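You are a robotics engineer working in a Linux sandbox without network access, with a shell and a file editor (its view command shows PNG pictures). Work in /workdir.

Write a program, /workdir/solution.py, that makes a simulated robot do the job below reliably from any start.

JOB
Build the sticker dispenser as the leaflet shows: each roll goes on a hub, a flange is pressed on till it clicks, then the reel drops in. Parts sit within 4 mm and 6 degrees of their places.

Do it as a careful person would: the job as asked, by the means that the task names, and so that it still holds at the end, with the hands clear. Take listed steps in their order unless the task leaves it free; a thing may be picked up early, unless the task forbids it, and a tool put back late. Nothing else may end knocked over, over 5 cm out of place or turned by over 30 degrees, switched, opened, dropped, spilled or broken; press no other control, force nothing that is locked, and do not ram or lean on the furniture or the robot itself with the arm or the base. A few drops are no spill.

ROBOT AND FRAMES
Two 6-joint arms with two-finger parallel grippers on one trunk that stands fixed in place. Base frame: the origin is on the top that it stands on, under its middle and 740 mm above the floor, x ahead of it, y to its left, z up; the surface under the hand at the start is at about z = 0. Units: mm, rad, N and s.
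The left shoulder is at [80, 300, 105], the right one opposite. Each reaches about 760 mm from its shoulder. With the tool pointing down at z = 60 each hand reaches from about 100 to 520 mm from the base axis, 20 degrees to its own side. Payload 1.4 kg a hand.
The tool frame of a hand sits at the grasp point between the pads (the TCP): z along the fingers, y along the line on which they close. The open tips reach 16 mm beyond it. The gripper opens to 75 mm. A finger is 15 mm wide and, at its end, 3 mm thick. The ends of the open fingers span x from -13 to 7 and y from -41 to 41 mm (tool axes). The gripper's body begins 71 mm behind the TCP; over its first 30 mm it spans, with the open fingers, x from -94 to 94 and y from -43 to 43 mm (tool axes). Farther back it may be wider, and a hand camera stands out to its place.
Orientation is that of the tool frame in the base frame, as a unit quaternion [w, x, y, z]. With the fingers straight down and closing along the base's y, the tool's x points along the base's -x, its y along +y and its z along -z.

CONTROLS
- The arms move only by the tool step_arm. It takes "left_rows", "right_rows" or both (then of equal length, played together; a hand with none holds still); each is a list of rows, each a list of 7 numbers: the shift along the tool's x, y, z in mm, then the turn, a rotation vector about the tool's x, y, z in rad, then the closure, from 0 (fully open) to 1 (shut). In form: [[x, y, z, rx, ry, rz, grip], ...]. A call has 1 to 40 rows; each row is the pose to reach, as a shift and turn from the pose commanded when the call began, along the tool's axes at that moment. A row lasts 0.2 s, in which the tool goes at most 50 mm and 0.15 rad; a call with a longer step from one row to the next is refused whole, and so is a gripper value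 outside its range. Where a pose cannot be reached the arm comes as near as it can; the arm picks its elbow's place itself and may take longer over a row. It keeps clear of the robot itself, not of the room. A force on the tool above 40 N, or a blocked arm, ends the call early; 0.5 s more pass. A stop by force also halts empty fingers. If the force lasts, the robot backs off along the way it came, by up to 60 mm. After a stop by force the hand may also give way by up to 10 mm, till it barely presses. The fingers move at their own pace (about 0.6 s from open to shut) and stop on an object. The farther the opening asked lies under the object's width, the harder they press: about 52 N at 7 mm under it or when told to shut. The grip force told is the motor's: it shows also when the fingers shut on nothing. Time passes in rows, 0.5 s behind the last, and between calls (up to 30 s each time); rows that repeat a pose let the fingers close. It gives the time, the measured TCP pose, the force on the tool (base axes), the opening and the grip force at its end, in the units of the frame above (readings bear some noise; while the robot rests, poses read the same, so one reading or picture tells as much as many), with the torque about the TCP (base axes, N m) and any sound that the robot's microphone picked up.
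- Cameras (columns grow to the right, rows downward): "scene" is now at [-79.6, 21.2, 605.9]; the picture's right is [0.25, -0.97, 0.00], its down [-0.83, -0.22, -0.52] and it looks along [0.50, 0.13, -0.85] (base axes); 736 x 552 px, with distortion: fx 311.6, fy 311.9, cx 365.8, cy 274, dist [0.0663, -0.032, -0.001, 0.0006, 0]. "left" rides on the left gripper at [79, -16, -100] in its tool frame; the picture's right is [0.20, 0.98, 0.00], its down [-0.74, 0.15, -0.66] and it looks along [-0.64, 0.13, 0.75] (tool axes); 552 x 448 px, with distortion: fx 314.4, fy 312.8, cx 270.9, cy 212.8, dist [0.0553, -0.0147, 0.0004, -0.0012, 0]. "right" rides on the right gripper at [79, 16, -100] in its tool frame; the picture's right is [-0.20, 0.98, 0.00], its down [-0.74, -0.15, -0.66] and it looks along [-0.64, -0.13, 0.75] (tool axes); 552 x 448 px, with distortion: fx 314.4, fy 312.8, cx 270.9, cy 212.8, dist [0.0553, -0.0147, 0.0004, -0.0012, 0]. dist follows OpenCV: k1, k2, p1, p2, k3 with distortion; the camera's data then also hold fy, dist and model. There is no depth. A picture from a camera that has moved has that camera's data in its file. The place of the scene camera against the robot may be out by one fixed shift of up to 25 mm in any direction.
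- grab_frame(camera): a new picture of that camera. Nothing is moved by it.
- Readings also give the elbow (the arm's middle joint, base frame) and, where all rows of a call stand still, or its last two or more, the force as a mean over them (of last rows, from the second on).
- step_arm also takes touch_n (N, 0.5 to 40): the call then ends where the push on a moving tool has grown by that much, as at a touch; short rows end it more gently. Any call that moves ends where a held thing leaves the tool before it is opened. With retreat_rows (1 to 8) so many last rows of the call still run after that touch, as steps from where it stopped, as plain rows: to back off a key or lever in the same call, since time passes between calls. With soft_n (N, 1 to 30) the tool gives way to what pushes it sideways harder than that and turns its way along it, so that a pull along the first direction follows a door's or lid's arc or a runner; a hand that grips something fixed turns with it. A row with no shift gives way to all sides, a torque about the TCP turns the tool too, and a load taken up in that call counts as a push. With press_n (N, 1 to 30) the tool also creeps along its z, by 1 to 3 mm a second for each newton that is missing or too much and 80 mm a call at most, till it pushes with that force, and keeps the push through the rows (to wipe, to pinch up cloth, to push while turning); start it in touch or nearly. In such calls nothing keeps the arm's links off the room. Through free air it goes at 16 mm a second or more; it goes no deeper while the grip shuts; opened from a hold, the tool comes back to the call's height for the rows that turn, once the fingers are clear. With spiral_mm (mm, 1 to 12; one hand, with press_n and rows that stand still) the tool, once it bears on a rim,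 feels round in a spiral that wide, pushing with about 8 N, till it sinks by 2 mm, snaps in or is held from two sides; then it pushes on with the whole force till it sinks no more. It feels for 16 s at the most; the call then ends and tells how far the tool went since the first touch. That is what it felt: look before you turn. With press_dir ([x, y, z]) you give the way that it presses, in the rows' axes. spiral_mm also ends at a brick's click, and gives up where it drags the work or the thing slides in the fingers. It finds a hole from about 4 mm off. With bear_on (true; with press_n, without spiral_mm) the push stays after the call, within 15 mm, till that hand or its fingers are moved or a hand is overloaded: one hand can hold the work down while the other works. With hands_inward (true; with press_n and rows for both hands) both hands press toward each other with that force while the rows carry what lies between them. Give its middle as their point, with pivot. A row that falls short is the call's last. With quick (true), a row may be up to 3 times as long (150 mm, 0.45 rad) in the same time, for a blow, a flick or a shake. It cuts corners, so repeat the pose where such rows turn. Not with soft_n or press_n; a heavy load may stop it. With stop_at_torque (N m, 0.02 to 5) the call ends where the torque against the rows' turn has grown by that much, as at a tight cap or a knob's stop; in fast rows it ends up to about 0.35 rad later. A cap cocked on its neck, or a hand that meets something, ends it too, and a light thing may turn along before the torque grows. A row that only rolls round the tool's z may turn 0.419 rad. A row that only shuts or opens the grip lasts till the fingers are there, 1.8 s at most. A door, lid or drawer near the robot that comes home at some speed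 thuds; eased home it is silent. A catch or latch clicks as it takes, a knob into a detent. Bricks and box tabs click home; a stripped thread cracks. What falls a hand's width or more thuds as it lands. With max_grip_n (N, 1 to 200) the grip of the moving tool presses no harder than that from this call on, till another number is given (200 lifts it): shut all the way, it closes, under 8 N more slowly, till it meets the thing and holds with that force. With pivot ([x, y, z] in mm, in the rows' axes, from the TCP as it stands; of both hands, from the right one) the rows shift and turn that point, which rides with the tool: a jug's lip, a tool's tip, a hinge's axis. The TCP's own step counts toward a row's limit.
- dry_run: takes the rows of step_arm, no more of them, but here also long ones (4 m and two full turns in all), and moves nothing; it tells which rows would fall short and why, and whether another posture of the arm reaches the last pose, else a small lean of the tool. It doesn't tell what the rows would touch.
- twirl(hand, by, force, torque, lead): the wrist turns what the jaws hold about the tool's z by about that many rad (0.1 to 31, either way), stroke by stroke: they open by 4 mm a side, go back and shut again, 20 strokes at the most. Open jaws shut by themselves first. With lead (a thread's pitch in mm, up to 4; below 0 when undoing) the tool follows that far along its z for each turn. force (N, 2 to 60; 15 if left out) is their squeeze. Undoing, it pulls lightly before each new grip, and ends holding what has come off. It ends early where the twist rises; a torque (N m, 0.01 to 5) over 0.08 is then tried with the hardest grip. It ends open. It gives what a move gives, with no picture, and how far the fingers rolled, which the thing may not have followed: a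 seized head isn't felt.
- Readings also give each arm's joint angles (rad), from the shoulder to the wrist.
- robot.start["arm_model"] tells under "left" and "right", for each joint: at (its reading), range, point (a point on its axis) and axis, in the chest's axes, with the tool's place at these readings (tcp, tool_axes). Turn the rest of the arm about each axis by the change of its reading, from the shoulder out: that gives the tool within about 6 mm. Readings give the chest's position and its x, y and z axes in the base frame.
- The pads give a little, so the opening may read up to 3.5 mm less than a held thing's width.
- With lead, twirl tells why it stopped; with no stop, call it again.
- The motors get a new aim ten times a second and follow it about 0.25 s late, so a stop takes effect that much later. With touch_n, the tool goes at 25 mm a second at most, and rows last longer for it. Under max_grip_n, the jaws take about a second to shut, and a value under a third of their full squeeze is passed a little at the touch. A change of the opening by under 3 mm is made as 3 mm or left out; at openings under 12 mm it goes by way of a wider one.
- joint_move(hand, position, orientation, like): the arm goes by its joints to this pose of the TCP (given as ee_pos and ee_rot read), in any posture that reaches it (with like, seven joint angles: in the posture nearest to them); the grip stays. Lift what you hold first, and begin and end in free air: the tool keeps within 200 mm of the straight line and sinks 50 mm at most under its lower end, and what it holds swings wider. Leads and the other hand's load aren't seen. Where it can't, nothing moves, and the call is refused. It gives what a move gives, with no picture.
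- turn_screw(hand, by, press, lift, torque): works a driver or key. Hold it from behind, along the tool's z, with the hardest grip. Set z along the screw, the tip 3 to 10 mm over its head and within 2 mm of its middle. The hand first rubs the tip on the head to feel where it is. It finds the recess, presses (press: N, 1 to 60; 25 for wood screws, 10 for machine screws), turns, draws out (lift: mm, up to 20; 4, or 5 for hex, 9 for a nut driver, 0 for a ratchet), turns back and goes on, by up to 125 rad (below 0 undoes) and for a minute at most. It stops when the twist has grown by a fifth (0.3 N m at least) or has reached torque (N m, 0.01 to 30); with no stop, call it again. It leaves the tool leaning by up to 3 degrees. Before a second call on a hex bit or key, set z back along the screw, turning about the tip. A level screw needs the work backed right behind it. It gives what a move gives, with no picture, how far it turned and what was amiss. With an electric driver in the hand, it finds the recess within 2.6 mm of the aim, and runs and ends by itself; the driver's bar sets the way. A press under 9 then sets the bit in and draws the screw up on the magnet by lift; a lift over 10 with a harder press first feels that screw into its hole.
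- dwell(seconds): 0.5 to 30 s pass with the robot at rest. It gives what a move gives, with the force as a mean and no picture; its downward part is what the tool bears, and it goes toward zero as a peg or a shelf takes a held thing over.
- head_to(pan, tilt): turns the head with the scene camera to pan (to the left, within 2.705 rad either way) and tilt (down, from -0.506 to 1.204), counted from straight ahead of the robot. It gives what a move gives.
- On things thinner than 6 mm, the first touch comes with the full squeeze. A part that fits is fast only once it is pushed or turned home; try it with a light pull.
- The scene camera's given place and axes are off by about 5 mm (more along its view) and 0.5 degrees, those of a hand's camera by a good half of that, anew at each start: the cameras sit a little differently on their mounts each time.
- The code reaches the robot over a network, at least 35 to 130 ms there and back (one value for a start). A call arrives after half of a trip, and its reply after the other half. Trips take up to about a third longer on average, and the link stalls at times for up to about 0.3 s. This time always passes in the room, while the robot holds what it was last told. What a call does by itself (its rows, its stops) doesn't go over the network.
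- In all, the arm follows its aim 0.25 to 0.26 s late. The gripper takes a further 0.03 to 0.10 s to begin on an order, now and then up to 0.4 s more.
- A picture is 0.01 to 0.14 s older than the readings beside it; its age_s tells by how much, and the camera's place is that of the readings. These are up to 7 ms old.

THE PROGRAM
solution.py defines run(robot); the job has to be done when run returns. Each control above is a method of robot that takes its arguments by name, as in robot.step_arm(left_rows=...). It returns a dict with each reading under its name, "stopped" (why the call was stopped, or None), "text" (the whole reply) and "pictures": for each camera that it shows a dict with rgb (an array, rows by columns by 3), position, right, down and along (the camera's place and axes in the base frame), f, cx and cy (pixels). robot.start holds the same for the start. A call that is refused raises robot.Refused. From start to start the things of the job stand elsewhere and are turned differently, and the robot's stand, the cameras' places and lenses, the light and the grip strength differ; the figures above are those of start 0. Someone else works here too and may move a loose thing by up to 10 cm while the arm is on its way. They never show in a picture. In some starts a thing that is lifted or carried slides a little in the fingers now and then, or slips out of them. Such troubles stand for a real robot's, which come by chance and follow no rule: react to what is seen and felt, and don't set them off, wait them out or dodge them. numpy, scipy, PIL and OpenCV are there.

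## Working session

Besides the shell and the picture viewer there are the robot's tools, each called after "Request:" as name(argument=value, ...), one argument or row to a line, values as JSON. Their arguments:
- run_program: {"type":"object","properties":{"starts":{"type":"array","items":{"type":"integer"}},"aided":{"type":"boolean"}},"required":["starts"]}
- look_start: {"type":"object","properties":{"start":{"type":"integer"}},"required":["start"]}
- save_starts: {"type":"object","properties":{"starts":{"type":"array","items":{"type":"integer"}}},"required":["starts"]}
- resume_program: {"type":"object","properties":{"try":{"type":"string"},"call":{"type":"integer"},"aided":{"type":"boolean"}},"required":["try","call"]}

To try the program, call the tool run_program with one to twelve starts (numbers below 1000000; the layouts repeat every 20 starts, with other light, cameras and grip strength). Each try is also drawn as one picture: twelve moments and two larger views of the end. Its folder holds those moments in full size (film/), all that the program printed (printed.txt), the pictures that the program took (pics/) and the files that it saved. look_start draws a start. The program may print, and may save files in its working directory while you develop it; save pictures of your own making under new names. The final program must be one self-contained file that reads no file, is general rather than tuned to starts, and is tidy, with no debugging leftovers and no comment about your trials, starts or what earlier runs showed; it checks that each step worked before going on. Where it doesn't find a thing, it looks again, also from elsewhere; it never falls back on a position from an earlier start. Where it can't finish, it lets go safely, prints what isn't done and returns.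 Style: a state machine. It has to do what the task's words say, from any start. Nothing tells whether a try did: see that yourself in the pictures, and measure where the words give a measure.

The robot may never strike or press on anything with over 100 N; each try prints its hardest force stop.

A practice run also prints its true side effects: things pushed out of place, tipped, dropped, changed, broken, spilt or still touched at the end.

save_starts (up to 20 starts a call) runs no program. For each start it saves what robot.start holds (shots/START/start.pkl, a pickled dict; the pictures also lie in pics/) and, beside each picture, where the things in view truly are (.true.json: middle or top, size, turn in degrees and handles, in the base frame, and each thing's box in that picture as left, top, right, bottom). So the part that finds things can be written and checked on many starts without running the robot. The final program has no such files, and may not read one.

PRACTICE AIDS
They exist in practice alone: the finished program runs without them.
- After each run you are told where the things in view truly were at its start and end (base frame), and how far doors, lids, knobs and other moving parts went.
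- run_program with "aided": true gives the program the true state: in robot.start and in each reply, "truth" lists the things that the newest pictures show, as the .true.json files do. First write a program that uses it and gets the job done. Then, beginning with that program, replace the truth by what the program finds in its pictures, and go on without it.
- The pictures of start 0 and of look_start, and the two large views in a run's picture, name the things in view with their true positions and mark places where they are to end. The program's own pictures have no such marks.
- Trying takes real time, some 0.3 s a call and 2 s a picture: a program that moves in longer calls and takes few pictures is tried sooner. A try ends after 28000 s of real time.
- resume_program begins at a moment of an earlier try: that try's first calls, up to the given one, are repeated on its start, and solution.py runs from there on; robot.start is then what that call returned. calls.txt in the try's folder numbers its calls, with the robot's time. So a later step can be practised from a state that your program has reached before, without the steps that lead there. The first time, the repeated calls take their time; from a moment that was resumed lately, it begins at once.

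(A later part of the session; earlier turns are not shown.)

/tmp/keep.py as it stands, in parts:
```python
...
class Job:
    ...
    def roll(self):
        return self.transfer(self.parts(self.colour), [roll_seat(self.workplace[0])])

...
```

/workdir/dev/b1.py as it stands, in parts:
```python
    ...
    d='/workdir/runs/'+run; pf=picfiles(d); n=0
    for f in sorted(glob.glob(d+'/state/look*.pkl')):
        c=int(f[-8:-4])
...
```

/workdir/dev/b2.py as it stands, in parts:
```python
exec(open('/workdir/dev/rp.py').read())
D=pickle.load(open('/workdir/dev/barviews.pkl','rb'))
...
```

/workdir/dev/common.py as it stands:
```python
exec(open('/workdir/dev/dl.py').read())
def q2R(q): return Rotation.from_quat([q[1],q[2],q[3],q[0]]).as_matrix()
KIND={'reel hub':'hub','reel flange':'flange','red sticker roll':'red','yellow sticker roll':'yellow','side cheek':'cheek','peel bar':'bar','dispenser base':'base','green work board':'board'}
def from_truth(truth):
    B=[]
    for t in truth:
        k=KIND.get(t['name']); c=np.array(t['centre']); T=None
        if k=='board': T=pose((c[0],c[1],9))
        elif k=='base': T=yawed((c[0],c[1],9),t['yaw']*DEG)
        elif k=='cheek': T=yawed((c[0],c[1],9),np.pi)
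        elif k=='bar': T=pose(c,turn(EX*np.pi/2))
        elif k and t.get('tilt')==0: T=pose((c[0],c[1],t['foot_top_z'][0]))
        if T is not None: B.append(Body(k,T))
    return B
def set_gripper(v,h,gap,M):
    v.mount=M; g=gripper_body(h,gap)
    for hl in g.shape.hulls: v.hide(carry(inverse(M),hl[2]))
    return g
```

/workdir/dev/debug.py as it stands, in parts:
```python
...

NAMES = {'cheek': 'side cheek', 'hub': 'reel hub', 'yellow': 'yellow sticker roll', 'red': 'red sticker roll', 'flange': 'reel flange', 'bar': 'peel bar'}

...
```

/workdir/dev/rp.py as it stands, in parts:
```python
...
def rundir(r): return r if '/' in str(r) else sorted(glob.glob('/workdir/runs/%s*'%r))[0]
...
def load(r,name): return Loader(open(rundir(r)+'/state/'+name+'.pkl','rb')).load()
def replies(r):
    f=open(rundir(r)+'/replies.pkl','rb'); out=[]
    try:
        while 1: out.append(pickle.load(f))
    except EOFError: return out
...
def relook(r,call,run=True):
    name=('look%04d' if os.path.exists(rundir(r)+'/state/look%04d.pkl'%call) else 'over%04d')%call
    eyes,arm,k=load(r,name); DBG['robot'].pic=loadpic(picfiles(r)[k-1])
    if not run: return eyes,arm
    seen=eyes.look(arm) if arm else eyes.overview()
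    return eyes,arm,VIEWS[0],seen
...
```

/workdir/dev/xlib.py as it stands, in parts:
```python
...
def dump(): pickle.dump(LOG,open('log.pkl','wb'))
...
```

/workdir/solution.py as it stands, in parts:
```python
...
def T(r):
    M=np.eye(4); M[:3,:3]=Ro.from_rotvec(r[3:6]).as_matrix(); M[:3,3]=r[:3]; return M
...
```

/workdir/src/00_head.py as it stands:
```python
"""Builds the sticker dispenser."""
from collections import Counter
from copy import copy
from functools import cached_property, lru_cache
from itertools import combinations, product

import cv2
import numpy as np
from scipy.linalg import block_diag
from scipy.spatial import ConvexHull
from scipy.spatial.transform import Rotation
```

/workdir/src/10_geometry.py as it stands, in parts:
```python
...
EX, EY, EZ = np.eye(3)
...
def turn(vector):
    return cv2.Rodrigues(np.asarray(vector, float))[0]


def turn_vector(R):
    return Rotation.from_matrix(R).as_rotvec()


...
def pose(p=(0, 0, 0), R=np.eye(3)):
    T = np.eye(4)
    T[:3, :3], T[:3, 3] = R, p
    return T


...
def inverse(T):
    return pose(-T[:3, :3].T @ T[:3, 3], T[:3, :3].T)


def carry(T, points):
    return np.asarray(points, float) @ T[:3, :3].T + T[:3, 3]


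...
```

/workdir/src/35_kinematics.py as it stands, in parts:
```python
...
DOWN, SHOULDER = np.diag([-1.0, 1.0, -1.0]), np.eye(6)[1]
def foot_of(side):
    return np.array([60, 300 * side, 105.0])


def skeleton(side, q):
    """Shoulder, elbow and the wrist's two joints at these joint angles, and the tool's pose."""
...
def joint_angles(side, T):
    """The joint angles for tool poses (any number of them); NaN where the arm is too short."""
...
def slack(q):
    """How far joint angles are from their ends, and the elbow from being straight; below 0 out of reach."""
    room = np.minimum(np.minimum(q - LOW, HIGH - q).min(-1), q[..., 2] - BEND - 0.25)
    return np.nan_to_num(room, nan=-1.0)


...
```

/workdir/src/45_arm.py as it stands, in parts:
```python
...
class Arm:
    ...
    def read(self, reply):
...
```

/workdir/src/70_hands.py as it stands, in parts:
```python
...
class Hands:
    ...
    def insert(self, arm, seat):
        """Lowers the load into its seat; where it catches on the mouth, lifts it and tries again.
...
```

```bash
cd /workdir && cat > dev/s1.py <<'E'
"""s1.py RUN..: true motion of loads in the hand (by readings)"""
exec(open('/workdir/dev/rp.py').read())
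NM={'cheek':'side cheek','hub':'reel hub','yellow':'yellow sticker roll','red':'red sticker roll','flange':'reel flange','bar':'peel bar'}
for run in sys.argv[1:]:
    d=rundir(run); R=replies(d); cur=None; line=''
    for f in sorted(glob.glob(d+'/state/look*.pkl')):
        c=int(f[-8:-4]); eyes,arm,k=load(d,'look%04d'%c)
        if not arm.load: 
            if line and (big>2.9): print(run,line)
            line='';cur=None; continue
        tr=R[c-1][2].get('truth') or []
        tb=[t for t in tr if t['name']=='green work board']
        off=eyes.room.board.T[:3,3]-np.r_[tb[0]['centre'][:2],9] if tb else globals().get('off',0)
        guess=carry(arm.T,arm.load.centre)
        cs=[np.array(t['centre'])+off for t in tr if t['name']==NM[arm.load.kind]]
        if not cs: continue
        p=carry(inverse(arm.T),min(cs,key=lambda p:np.linalg.norm(p-guess)))
        if cur is None: cur=carry(arm.grasp.T,arm.load.shape.middle); line='%s%d %d:'%(arm.load.kind,len(arm.load.riders),c); big=0; n=0
        n+=1
        if n<6: line+=' %s'%(p-cur).round().astype(int); big=max(big,np.linalg.norm(p-cur))
E
python3 dev/s1.py 013_start1 013_start2 013_start10 013_start15 013_start18 013_start13 2>&1 | cut -c1-140 | head -50
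```

```text
013_start1 flange0 126: [-2 -1  2] [-2  1  1] [-2  0  1] [-2 -2  1] [-2 -1  1]
013_start1 hub2 155: [-3  0  0] [ 0 -1  2] [-2  0  2] [-1 -1  2] [ 0 -1  2]
013_start1 bar0 303: [0 0 0] [-3  1  1] [ 0  1 -2] [-1  1  1] [-1  0  0]
013_start2 hub0 53: [-2  0  1] [-3  1  1] [2 1 2] [1 1 2] [1 1 3]
013_start2 cheek0 76: [1 1 0] [-1 -4  0] [-2  0 -1] [-1  0  0] [-1  1  1]
013_start2 cheek0 96: [ 1  1 -2] [-1  1 -4] [ 0  0 -5] [ 1  1 -4] [ 1  0 -5]
013_start2 hub0 117: [ 0  0 -2] [-1 -1 -2] [-1 -1 -2] [-2  0 -2] [-2  0 -3]
013_start2 yellow0 162: [-1  1  1] [-3 -1  2] [-3  1  1] [-3 -2  2] [-3 -1  1]
013_start2 hub2 210: [-1 -2  1] [ 1 -1  4] [0 1 3] [ 1 -1  4] [2 2 3]
013_start2 flange0 304: [1 0 3] [ 0 -1 -1] [-1 -1  1] [0 0 1] [0 0 1]
013_start10 cheek0 28: [-1  1  0] [1 2 4] [-1  0  0] [-1 -2  0] [ 0 -1  1]
013_start10 hub2 136: [-1  0  1] [-4 -1  4] [-3  1  4] [-3  0  4] [-3 -1  2]
013_start10 red0 203: [-2 -1 -3] [-1  1 -3] [-2  0 -3] [-2  0 -3] [-2  1 -4]
013_start10 bar0 312: [14  2 -9] [15 -1 -9] [14  0 -9] [12  1 -9] [14  0 -9]
013_start10 bar0 351: [11 -1 -9] [11  0 -8] [11  1 -8] [12 -1 -8] [10  0 -9]
013_start15 cheek0 52: [ 1 -1  1] [2 2 1] [0 0 1] [1 0 1] [0 0 2]
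013_start15 cheek0 74: [ 1 -1  1] [-4 -2  1] [0 0 0] [-1 -1  1] [-1  0  1]
013_start15 hub2 152: [-1 -1 -2] [ 2 -3 -2] [ 0  0 -3] [ 0 -2 -1] [ 0  0 -3]
013_start15 red0 205: [4 0 0] [ 2  1 -1] [ 2  0 -1] [2 0 0] [ 1  0 -1]
013_start15 hub2 250: [-2  1  2] [-2  1  2] [0 0 2] [1 1 3] [-1  0  2]
013_start15 hub2 270: [ 2 -1 -1] [ 1  1 -2] [ 3 -1  0] [ 1  0 -2] [ 2  0 -2]
013_start15 bar0 298: [0 0 1] [ 1  1 -1] [-2 -1 -3] [-1  0 -1] [ 0  0 -1]
013_start18 cheek0 53: [-1  0 -1] [-2  0 -2] [-2  1 -1] [-2  2  0] [-2  1 -1]
013_start18 hub0 82: [-1  0 -3] [-1  0 -4] [-1 -1 -4] [-2  0 -4] [-2  0 -4]
013_start18 yellow0 121: [-1  1  1] [6 2 3] [3 1 2] [ 2 -1  1] [ 2 -1  0]
013_start18 hub2 196: [-1  1  2] [ 0 -2  3] [0 0 3] [-1  0  2] [0 0 3]
013_start18 red0 252: [ 1  1 -2] [3 1 2] [ 1 -1  1] [ 1 -1  0] [1 0 0]
013_start18 hub2 307: [-1  0  1] [-67  31 212]
013_start13 yellow0 119: [1 1 4] [0 1 4] [ 0 -1  3] [0 0 4] [ 0 -1  3]
013_start13 hub2 174: [ 1  1 -2] [ 2 -3 -1] [ 1 -2 -3] [ 2  0 -3] [ 3 -1 -4]
013_start13 red0 239: [ 1 -4 -4] [ 1 -3 -1] [ 0 -1 -1] [ 1  1 -1] [ 0  1 -1]
013_start13 flange0 305: [-2  0  2] [-2 -2  0] [ 2 -1  1] [-3 -4 -1] [2 1 2]
```

```bash
cd /workdir && python3 - <<'E'
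src=''.join(open('/workdir/src/'+f).read()+'\n' for f in ('00_head.py','10_geometry.py','35_kinematics.py'))
open('/workdir/solution.py','w').write(src+'''
import pickle
def run(robot):
    rng=np.random.default_rng(1); out=[]
    q=np.array(robot.start['left_joint angles'])[[0,1,3,4,5,6]]; T=skeleton(1,q)[1]
    r=robot.joint_move(hand='left',position=T[:3,3].tolist(),like=np.insert(q,2,0).tolist(),orientation=np.roll(Rotation.from_matrix(T[:3,:3]).as_quat(),1).tolist())
    while len(out)<1300:
        far=len(out)>=1000
        h=rng.uniform(-1.7,1.3); rad=rng.uniform(120,400) if far else rng.uniform(100,290)
        if far: h=rng.uniform(-1.9,-0.9)
        p=foot_of(1)*[1,1,0]+turn(EZ*h)@(rad,0,rng.uniform(0,130) if not far else rng.uniform(0,260))
        R=turn(EZ*h)@turn(np.r_[rng.normal(0,0.35,2),0])@DOWN@turn(EZ*rng.uniform(-2,2))
        G=pose(p,R); g=joint_angles(1,G)
        if slack(g)<0.04 or (carry(G,[(-88,45,-70),(-88,-45,-70),(0,45,-70),(0,-45,-70)])[:,2]).min()<3: continue
        rows=[]
        for f in (0.25,0.5,0.75,1):
            D=inverse(T)@skeleton(1,q+(g-q)*f)[1]; rows.append([*D[:3,3].tolist(),*turn_vector(D[:3,:3]).tolist(),0])
        try: t=robot.dry_run(left_rows=rows)['text']
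        except robot.Refused as e: t='REFUSED '+str(e)
        out.append((g,t))
    pickle.dump(out,open('dry.pkl','wb'))
''')
E
```

```text
(no output)
```

Request:
run_program(
  starts=[18],
  aided=true,
)

```text
start 18: the program ran to its end; ended at 184 s after 1301 calls; force stops 0; side effects: none; picture: runs/016_start18/film.png
truly, at the start (base frame, mm): dispenser base middle [398.0, 5.0, 52.0], turned -87.0 degrees; side cheek middle [440.0, 230.0, 49.0], turned 180.0 degrees; reel hub middle [385.0, 233.0, 53.0], turned -177.0 degrees; yellow sticker roll middle [468.0, -267.0, 30.0], turned -17.0 degrees; side cheek middle [440.0, -170.0, 49.0], turned 180.0 degrees; reel hub middle [376.0, -184.0, 53.0], turned 53.0 degrees; red sticker roll middle [462.0, 417.0, 21.0], turned 94.0 degrees; peel bar middle [254.0, 30.0, 23.0], turned -90.0 degrees; reel flange middle [234.0, 252.0, 15.0], turned 14.0 degrees; reel flange middle [194.0, -225.0, 11.0], turned 47.0 degrees; yellow t-shirt middle [329.0, -528.0, 32.0], its own corners (two of the hem, then the upper outer ends) [[325.0, -449.0, 1.0], [333.0, -521.0, 1.0], [231.0, -577.0, 1.0], [406.0, -473.0, 1.0]], the middle of its top edge [307.0, -612.0, 5.0], 20% lying open; green work board middle [355.0, 30.0, 12.0], turned -90.0 degrees; duster middle [282.0, 595.0, 20.0], its own corners [[341.0, 618.0, 1.0], [401.0, 563.0, 24.0], [206.0, 548.0, 1.0], [282.0, 695.0, 1.0]], 23% lying open; sticker dispenser leaflet middle [628.0, 19.0, 133.0], turned -89.0 degrees
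truly, at the end (base frame, mm): dispenser base middle [398.0, 5.0, 52.0], turned -87.0 degrees; side cheek middle [440.0, 230.0, 49.0], turned 180.0 degrees; reel hub middle [385.0, 233.0, 53.0], turned -177.0 degrees; yellow sticker roll middle [468.0, -267.0, 30.0], turned -17.0 degrees; side cheek middle [440.0, -170.0, 49.0], turned 180.0 degrees; reel hub middle [376.0, -184.0, 53.0], turned 53.0 degrees; red sticker roll middle [462.0, 417.0, 21.0], turned 94.0 degrees; peel bar middle [254.0, 30.0, 23.0], turned -90.0 degrees; reel flange middle [234.0, 252.0, 15.0], turned 14.0 degrees; reel flange middle [194.0, -225.0, 11.0], turned 47.0 degrees; yellow t-shirt middle [329.0, -528.0, 32.0], its own corners (two of the hem, then the upper outer ends) [[325.0, -449.0, 1.0], [333.0, -521.0, 1.0], [231.0, -577.0, 1.0], [406.0, -473.0, 1.0]], the middle of its top edge [307.0, -612.0, 5.0], 20% lying open; green work board middle [355.0, 30.0, 12.0], turned -90.0 degrees; duster middle [282.0, 595.0, 20.0], its own corners [[341.0, 618.0, 1.0], [401.0, 563.0, 24.0], [206.0, 548.0, 1.0], [282.0, 695.0, 1.0]], 23% lying open; sticker dispenser leaflet middle [628.0, 19.0, 133.0], turned -89.0 degrees
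```

```bash
cd /workdir && wc -l src/* && ls dev && ls runs | tail -20
```

```text
    12 src/00_head.py
   249 src/10_geometry.py
    63 src/20_parts.py
    58 src/25_gripper.py
   328 src/30_vision.py
    55 src/35_kinematics.py
   241 src/40_room.py
   197 src/45_arm.py
   253 src/50_planner.py
    86 src/55_seats.py
   124 src/60_eyes.py
   210 src/70_hands.py
    91 src/75_plans.py
   267 src/80_job.py
  2234 total
P.json
armfit.py
b1.py
b2.py
ba.py
ba2.py
barviews.pkl
boot.py
build.py
c.py
col.pkl
col.py
col2.py
common.py
debug.py
dl.py
e1.py
e2.py
e3.py
e4.py
e5.py
e6.py
fing.py
k1.py
kin.py
lag.py
layouts.py
mont.py
mounts.pkl
n.sh
p1.py
poses.pkl
r.sh
rp.py
s1.py
shapes_param.py
sub.py
t1.py
t10.py
t2.py
t3.py
t4.py
t5.py
t6.py
t7.py
t8.py
t9.py
v.py
views.pkl
x.py
xlib.py
005_start17
005_start19
006_start19
007_start11
008_start3
009_start3
010_start6
011_start18
011_start3
011_start9
012_start3
013_start1
013_start10
013_start13
013_start15
013_start18
013_start2
014_start18
015_start18
016_start18
```

```bash
cd /workdir && cat src/00_head.py src/10_geometry.py src/20_parts.py
```

```text
"""Builds the sticker dispenser."""
from collections import Counter
from copy import copy
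from functools import cached_property, lru_cache
from itertools import combinations, product

import cv2
import numpy as np
from scipy.linalg import block_diag
from scipy.spatial import ConvexHull
from scipy.spatial.transform import Rotation

# ---------------------------------------------------------------- poses

EX, EY, EZ = np.eye(3)
DEG = np.pi / 180


def turn(vector):
    return cv2.Rodrigues(np.asarray(vector, float))[0]


def turn_vector(R):
    return Rotation.from_matrix(R).as_rotvec()


def unit(v):
    v = np.asarray(v, float)
    return v / np.maximum(np.linalg.norm(v, axis=-1, keepdims=True), 1e-12)


def pose(p=(0, 0, 0), R=np.eye(3)):
    T = np.eye(4)
    T[:3, :3], T[:3, 3] = R, p
    return T


def yawed(p, yaw):
    return pose(p, turn(EZ * yaw))


def yaw_of(T):
    return np.arctan2(T[1, 0], T[0, 0])


def inverse(T):
    return pose(-T[:3, :3].T @ T[:3, 3], T[:3, :3].T)


def carry(T, points):
    return np.asarray(points, float) @ T[:3, :3].T + T[:3, 3]


def shifted(T, shift):
    return pose(T[:3, 3] + shift, T[:3, :3])


def nudged(T, twist, pivot):
    """T after a shift and a turn (six numbers, outer axes) about a pivot."""
    R = turn(twist[3:])
    return pose(R @ (T[:3, 3] - pivot) + pivot + twist[:3], R @ T[:3, :3])


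def twist_to(A, B, pivot):
    """The twist for which nudged(A, twist, pivot) is B."""
    D = B @ inverse(A)
    return np.r_[carry(D, pivot) - pivot, turn_vector(D[:3, :3])]


def swing(a, b):
    """The shortest rotation from direction a to direction b."""
    axis = np.cross(a, b)
    if np.linalg.norm(axis) < 1e-9:
        axis = np.cross(a, EX if abs(a[0]) < 0.9 else EY)
    return turn(unit(axis) * angle(a, b))


def angle(a, b):
    return np.arccos(np.clip(unit(a) @ unit(b), -1, 1))


def spread(mm, degrees, axes=np.eye(3)):
    """Covariance of a twist from its standard deviations along and about the given axes."""
    sd = np.r_[np.broadcast_to(mm, 3), np.broadcast_to(degrees, 3) * DEG]
    A = np.kron(np.eye(2), axes)
    return A @ np.diag(sd ** 2) @ A.T


# ---------------------------------------------------------------- solids

GREEN, WOOD, BLUE, BLACK, WHITE, YELLOW, RED, STEEL, ANY = range(9)


class Shape:
    """A union of convex hulls and of drums about z, with the sharp edges that a camera sees."""

    def __init__(self):
        self.hulls, self.drums, self.lines, self.rings = [], [], [], []

    def hull(self, corners, colour, outline=False):
        corners = np.asarray(corners, float)
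        hull = ConvexHull(corners)
        planes = np.unique(hull.equations.round(5), axis=0)
        self.hulls.append((planes, colour, corners))
        if outline:
            on = np.abs(corners @ planes[:, :3].T + planes[:, 3]) < 0.01
            for i, j in combinations(range(len(corners)), 2):
                normals = planes[on[i] & on[j], :3]
                if len(normals) > 1 and (normals @ normals.T).min() < 0.95:
                    self.lines.append((corners[i], corners[j]))
        return self

    def box(self, xs, ys, zs, colour, outline=True):
        return self.hull(list(product(xs, ys, zs)), colour, outline)

    def plate(self, profile, half, colour):
        """A wall across x whose top follows a profile of (y, z); it stands on the profile's ends."""
        floor = profile[0][1]
        for (y0, z0), (y1, z1) in zip(profile, profile[1:]):
            if y1 - y0 > 0.01:
                side = [(y0, floor), (y0, z0), (y1, z1), (y1, floor)]
                self.hull([(x, y, z) for x in (-half, half) for y, z in side], colour)
        for a, b in zip(profile, profile[1:] + profile[:1]):
            self.lines += [((x, *a), (x, *b)) for x in (-half, half)] + [((-half, *a), (half, *a))]
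        return self

    def drum(self, radius, z0, z1, colour, ends=None, rims=True):
        self.drums.append((radius, z0, z1, colour, colour if ends is None else ends))
        if rims:
            self.ring(radius, z0).ring(radius, z1)
        return self

    def ring(self, radius, z, x=0.0, y=0.0):
        self.rings.append((x, y, z, radius))
        return self

    def done(self, step=2.0):
        points, tangents = [], []
        for a, b in np.array(self.lines, float):
            length = np.linalg.norm(b - a)
            count = max(1, int((length - 1.5) / step))
            points.append(a + np.outer((np.arange(count) + 1) / (count + 1), b - a))
            tangents.append(np.tile((b - a) / length, (count, 1)))
        for x, y, z, r in self.rings:
            a = np.linspace(0, 2 * np.pi, max(16, int(2 * np.pi * r / step)), endpoint=False)
            points.append(np.c_[x + r * np.cos(a), y + r * np.sin(a), z + 0 * a])
            tangents.append(np.c_[-np.sin(a), np.cos(a), 0 * a])
        self.points, self.tangents = np.vstack(points or [[EX]]), np.vstack(tangents or [[EY]])
        self.step = step
        faces = max([len(h[0]) for h in self.hulls], default=0)
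        self.planes = np.array([np.pad(h[0], ((0, faces - len(h[0])), (0, 0)), 'edge') for h in self.hulls])
        self.colours = np.array([h[1] for h in self.hulls], int)
        corners = [h[2] for h in self.hulls] + [[(-d[0], -d[0], d[1]), (d[0], d[0], d[2])] for d in self.drums]
        self.lo, self.hi = np.vstack(corners).min(0), np.vstack(corners).max(0)
        self.middle, self.radius = (self.lo + self.hi) / 2, np.linalg.norm(self.hi - self.lo) / 2
        return self

    def edges(self, eye):
        """Points and tangents on the sharp edges and on the drums' outlines as seen from eye."""
        points, tangents = [self.points], [self.tangents]
        away, bearing = np.hypot(*eye[:2]), np.arctan2(eye[1], eye[0])
        for r, z0, z1, *_ in self.drums:
            if away > r + 1 and z1 - z0 > 4:
                z = np.arange(z0 + 1.5, z1 - 1.4, self.step * 0.75)
                for a in bearing + np.array([-1, 1]) * np.arccos(r / away):
                    points.append(np.c_[r * np.cos(a) + 0 * z, r * np.sin(a) + 0 * z, z])
                    tangents.append(np.tile(EZ, (len(z), 1)))
        return np.vstack(points), np.vstack(tangents)

    def cast(self, eye, rays, shrink=0.0):
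        """How far each unit ray from eye goes till it meets the shape, and the colour met."""
        far, colour = np.full(len(rays), np.inf), np.full(len(rays), ANY)
        to = self.middle - eye
        near = np.flatnonzero(to @ to - (rays @ to) ** 2 < self.radius ** 2)
        rays = rays[near]

        def take(t, shade):
            better = t < far[near]
            far[near[better]], colour[near[better]] = t[better], shade[better]

        if len(near) and self.hulls:
            slope = np.tensordot(rays, self.planes[..., :3], (1, 2)) + 1e-12
            t = -(self.planes[..., :3] @ eye + self.planes[..., 3] + shrink) / slope
            enter, leave = np.where(slope < 0, t, -np.inf).max(2), np.where(slope > 0, t, np.inf).min(2)
            enter[(enter > leave) | (enter < 0)] = np.inf
            take(enter.min(1), self.colours[enter.argmin(1)])
        a, b = (rays[:, :2] ** 2).sum(1) + 1e-12, rays[:, :2] @ eye[:2]
        for r, z0, z1, side, ends in self.drums if len(near) else ():
            square = b * b - a * (eye[:2] @ eye[:2] - (r - shrink) ** 2)
            root = np.sqrt(np.maximum(square, 0))
            caps = np.sort((np.array([[z0 + shrink], [z1 - shrink]]) - eye[2]) / (rays[:, 2] + 1e-12), axis=0)
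            enter, leave = np.maximum((-b - root) / a, caps[0]), np.minimum((-b + root) / a, caps[1])
            hit = (square > 0) & (enter < leave) & (enter > 0)
            take(np.where(hit, enter, np.inf), np.where(enter == caps[0], ends, side))
        return far, colour

    def distance(self, points):
        """A lower bound of each point's distance from the shape, negative inside."""
        d = np.full(len(points), np.inf)
        if self.hulls:
            d = (np.tensordot(points, self.planes[..., :3], (1, 2)) + self.planes[..., 3]).max(2).min(1)
        out = np.hypot(points[:, 0], points[:, 1])
        for r, z0, z1, *_ in self.drums:
            a, b = out - r, np.maximum(z0 - points[:, 2], points[:, 2] - z1)
            d = np.minimum(d, np.where((a > 0) & (b > 0), np.hypot(a, b), np.maximum(a, b)))
        return d

    def lowest(self, up):
        """The least height of the shape along a unit direction."""
        level = np.hypot(up[0], up[1])
        return min([(h[2] @ up).min() for h in self.hulls]
                   + [min(z0 * up[2], z1 * up[2]) - r * level for r, z0, z1, *_ in self.drums])


class Body:
    """A shape at a pose in the room, or in the tool frame of the hand that holds it.

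    cov is the covariance of its pose. Its riders are seated on it and move with it.
    """

    def __init__(self, kind, T, cov=None, shape=None):
        self.kind, self.shape, self.T, self.cov = kind, shape or SHAPES[kind], T, cov
        self.held, self.level, self.inspected, self.riders = False, False, False, []

    @property
    def centre(self):
        return carry(self.T, self.shape.middle)

    @property
    def axis(self):
        return self.T[:3, 2]

    @property
    def group(self):
        return [self] + [body for rider in self.riders for body in rider.group]

    def move(self, T):
        change, self.T = T @ inverse(self.T), T
        for body in self.group[1:]:
            body.T = change @ body.T

    def leeway(self, mm, degrees):
        """The covariance of a small move; a part that stands level stays so."""
        if self.held:
            return spread((mm, 0.1 * mm, mm), (0.15 * degrees, degrees, 0.15 * degrees))
        return spread((mm, mm, 0.05 * mm), (0.05 * degrees, 0.05 * degrees, degrees)) if self.level else spread(mm, degrees)

    def twin(self, T=None):
        """A copy, riders and all, for trying out another pose."""
        twin = Body(self.kind, self.T, self.cov, self.shape)
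        twin.held, twin.level, twin.riders = self.held, self.level, [rider.twin() for rider in self.riders]
        if T is not None:
            twin.move(T)
        return twin

    def lowest(self):
        return min(body.T[2, 3] + body.shape.lowest(body.T[2, :3]) for body in self.group)


def members(bodies):
    return [member for body in bodies for member in body.group]
# ---------------------------------------------------------------- the parts

BOARD_TOP, BOARD_HALF = 9.0, np.array([140.0, 340.0])
BLOCKS, BLOCK_TOP = [(-20, -185), (-20, 185)], 12.0
STANDS = [(85, -200), (85, 200)]
BAR_REST = (-100.5, 0, 14)
PROFILE = [(-45, 0), (-45, 46), (-39.5, 46), (-36.6, 41), (-36.6, 27.5), (-23.4, 27.5), (-23.4, 41), (-13.2, 55),
           (-4, 79), (8.5, 79), (12.4, 71), (12.4, 53.6), (23.6, 53.6), (23.6, 71), (27.5, 79), (39, 79),
           (45, 73), (45, 0)]
SLOT, SLOT_FLOOR, PLATE = 87.0, 6.0, 20.0
ROLL_SEAT, FLANGE_SEAT, HUB_LENGTH = 22.0, 66.0, 88.0


def board_shape():
    shape = Shape().box((-140, 140), (-340, 340), (-BOARD_TOP, -0.5), GREEN)
    for (x, y), (u, v) in zip(BLOCKS, STANDS):
        shape.box((x - 20, x + 20), (y - 20, y + 20), (0, BLOCK_TOP), WOOD).ring(5.5, BLOCK_TOP, x, y)
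        for a, b in product((-1, 1), (-25, 25)):
            shape.box((u + a * 5.8, u + a * 14.6), (v + b - 6, v + b + 6), (0, 13.2), WOOD)
    for a, y in product((-1, 1), (-70, 70)):
        shape.box((-100.1 + a * 7.2, -100.1 + a * 15.8), (y - 4.9, y + 4.9), (0, 13.8), WOOD)
    return shape.done()


def base_shape():
    """Along x from slot to slot, with the reels' notches towards +y."""
    shape = Shape().plate([(y, z + SLOT_FLOOR if z else PLATE) for y, z in PROFILE], 11.9, BLUE)
    shape.lines += Shape().box((-110, 110), (-60, 60), (2, PLATE), BLUE).lines
    for s in (-1, 1):
        rim = [(s * (SLOT + a * 6.55), b * 45.5, PLATE) for a, b in ((-1, -1), (1, -1), (1, 1), (-1, 1))]
        shape.lines += zip(rim, rim[1:] + rim[:1])
        shape.box((s * (SLOT + 6.5), s * 110), (-60, 60), (0, PLATE), BLUE, False)
        shape.box((-110, 110), (s * 45.5, s * 60), (0, PLATE), BLUE, False)
    shape.box((6.5 - SLOT, SLOT - 6.5), (-60, 60), (0, PLATE), BLUE, False)
    return shape.box((-110, 110), (-60, 60), (0, SLOT_FLOOR), BLUE, False).done()


def hub_shape():
    shape = Shape().drum(4.8, 0, 10, BLACK).drum(9.9, 10, 19, BLACK).drum(28.9, 19, ROLL_SEAT, BLACK)
    shape.drum(11.85, ROLL_SEAT, 63, BLACK).drum(9.5, 63, FLANGE_SEAT, BLACK, rims=False).ring(9.5, FLANGE_SEAT)
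    return shape.drum(4.8, FLANGE_SEAT, HUB_LENGTH - 0.3, BLACK, rims=False).ring(4.2, HUB_LENGTH).done()


def leaflet_shape():
    """A sheet that leans back from its foot, which runs along y."""
    corners = [(x + t, y, z) for x, z in ((0, 4), (150, 261)) for y in (-210, 210) for t in (0, 3)]
    shape = Shape().hull(corners, WHITE)
    rim = [corners[k] for k in (0, 2, 6, 4)]
    shape.lines += zip(rim, rim[1:] + rim[:1])
    return shape.done(4.0)


def roll_shape(colour):
    return Shape().drum(27, 0, 42, colour, WHITE).ring(13, 0).ring(13, 42).done()


SHAPES = {
    'board': board_shape(), 'base': base_shape(), 'cheek': Shape().plate(PROFILE, 4.85, WHITE).done(),
    'hub': hub_shape(), 'yellow': roll_shape(YELLOW), 'red': roll_shape(RED),
    'flange': Shape().drum(29, 0, 3, WHITE).drum(10, 3, 12, WHITE).ring(5.4, 0).ring(5.4, 12).done(),
    'bar': Shape().drum(5.5, -95, 95, STEEL, rims=False).drum(8, -100, -95, STEEL).drum(8, 95, 100, STEEL).done(),
    'leaflet': leaflet_shape(),
}
```

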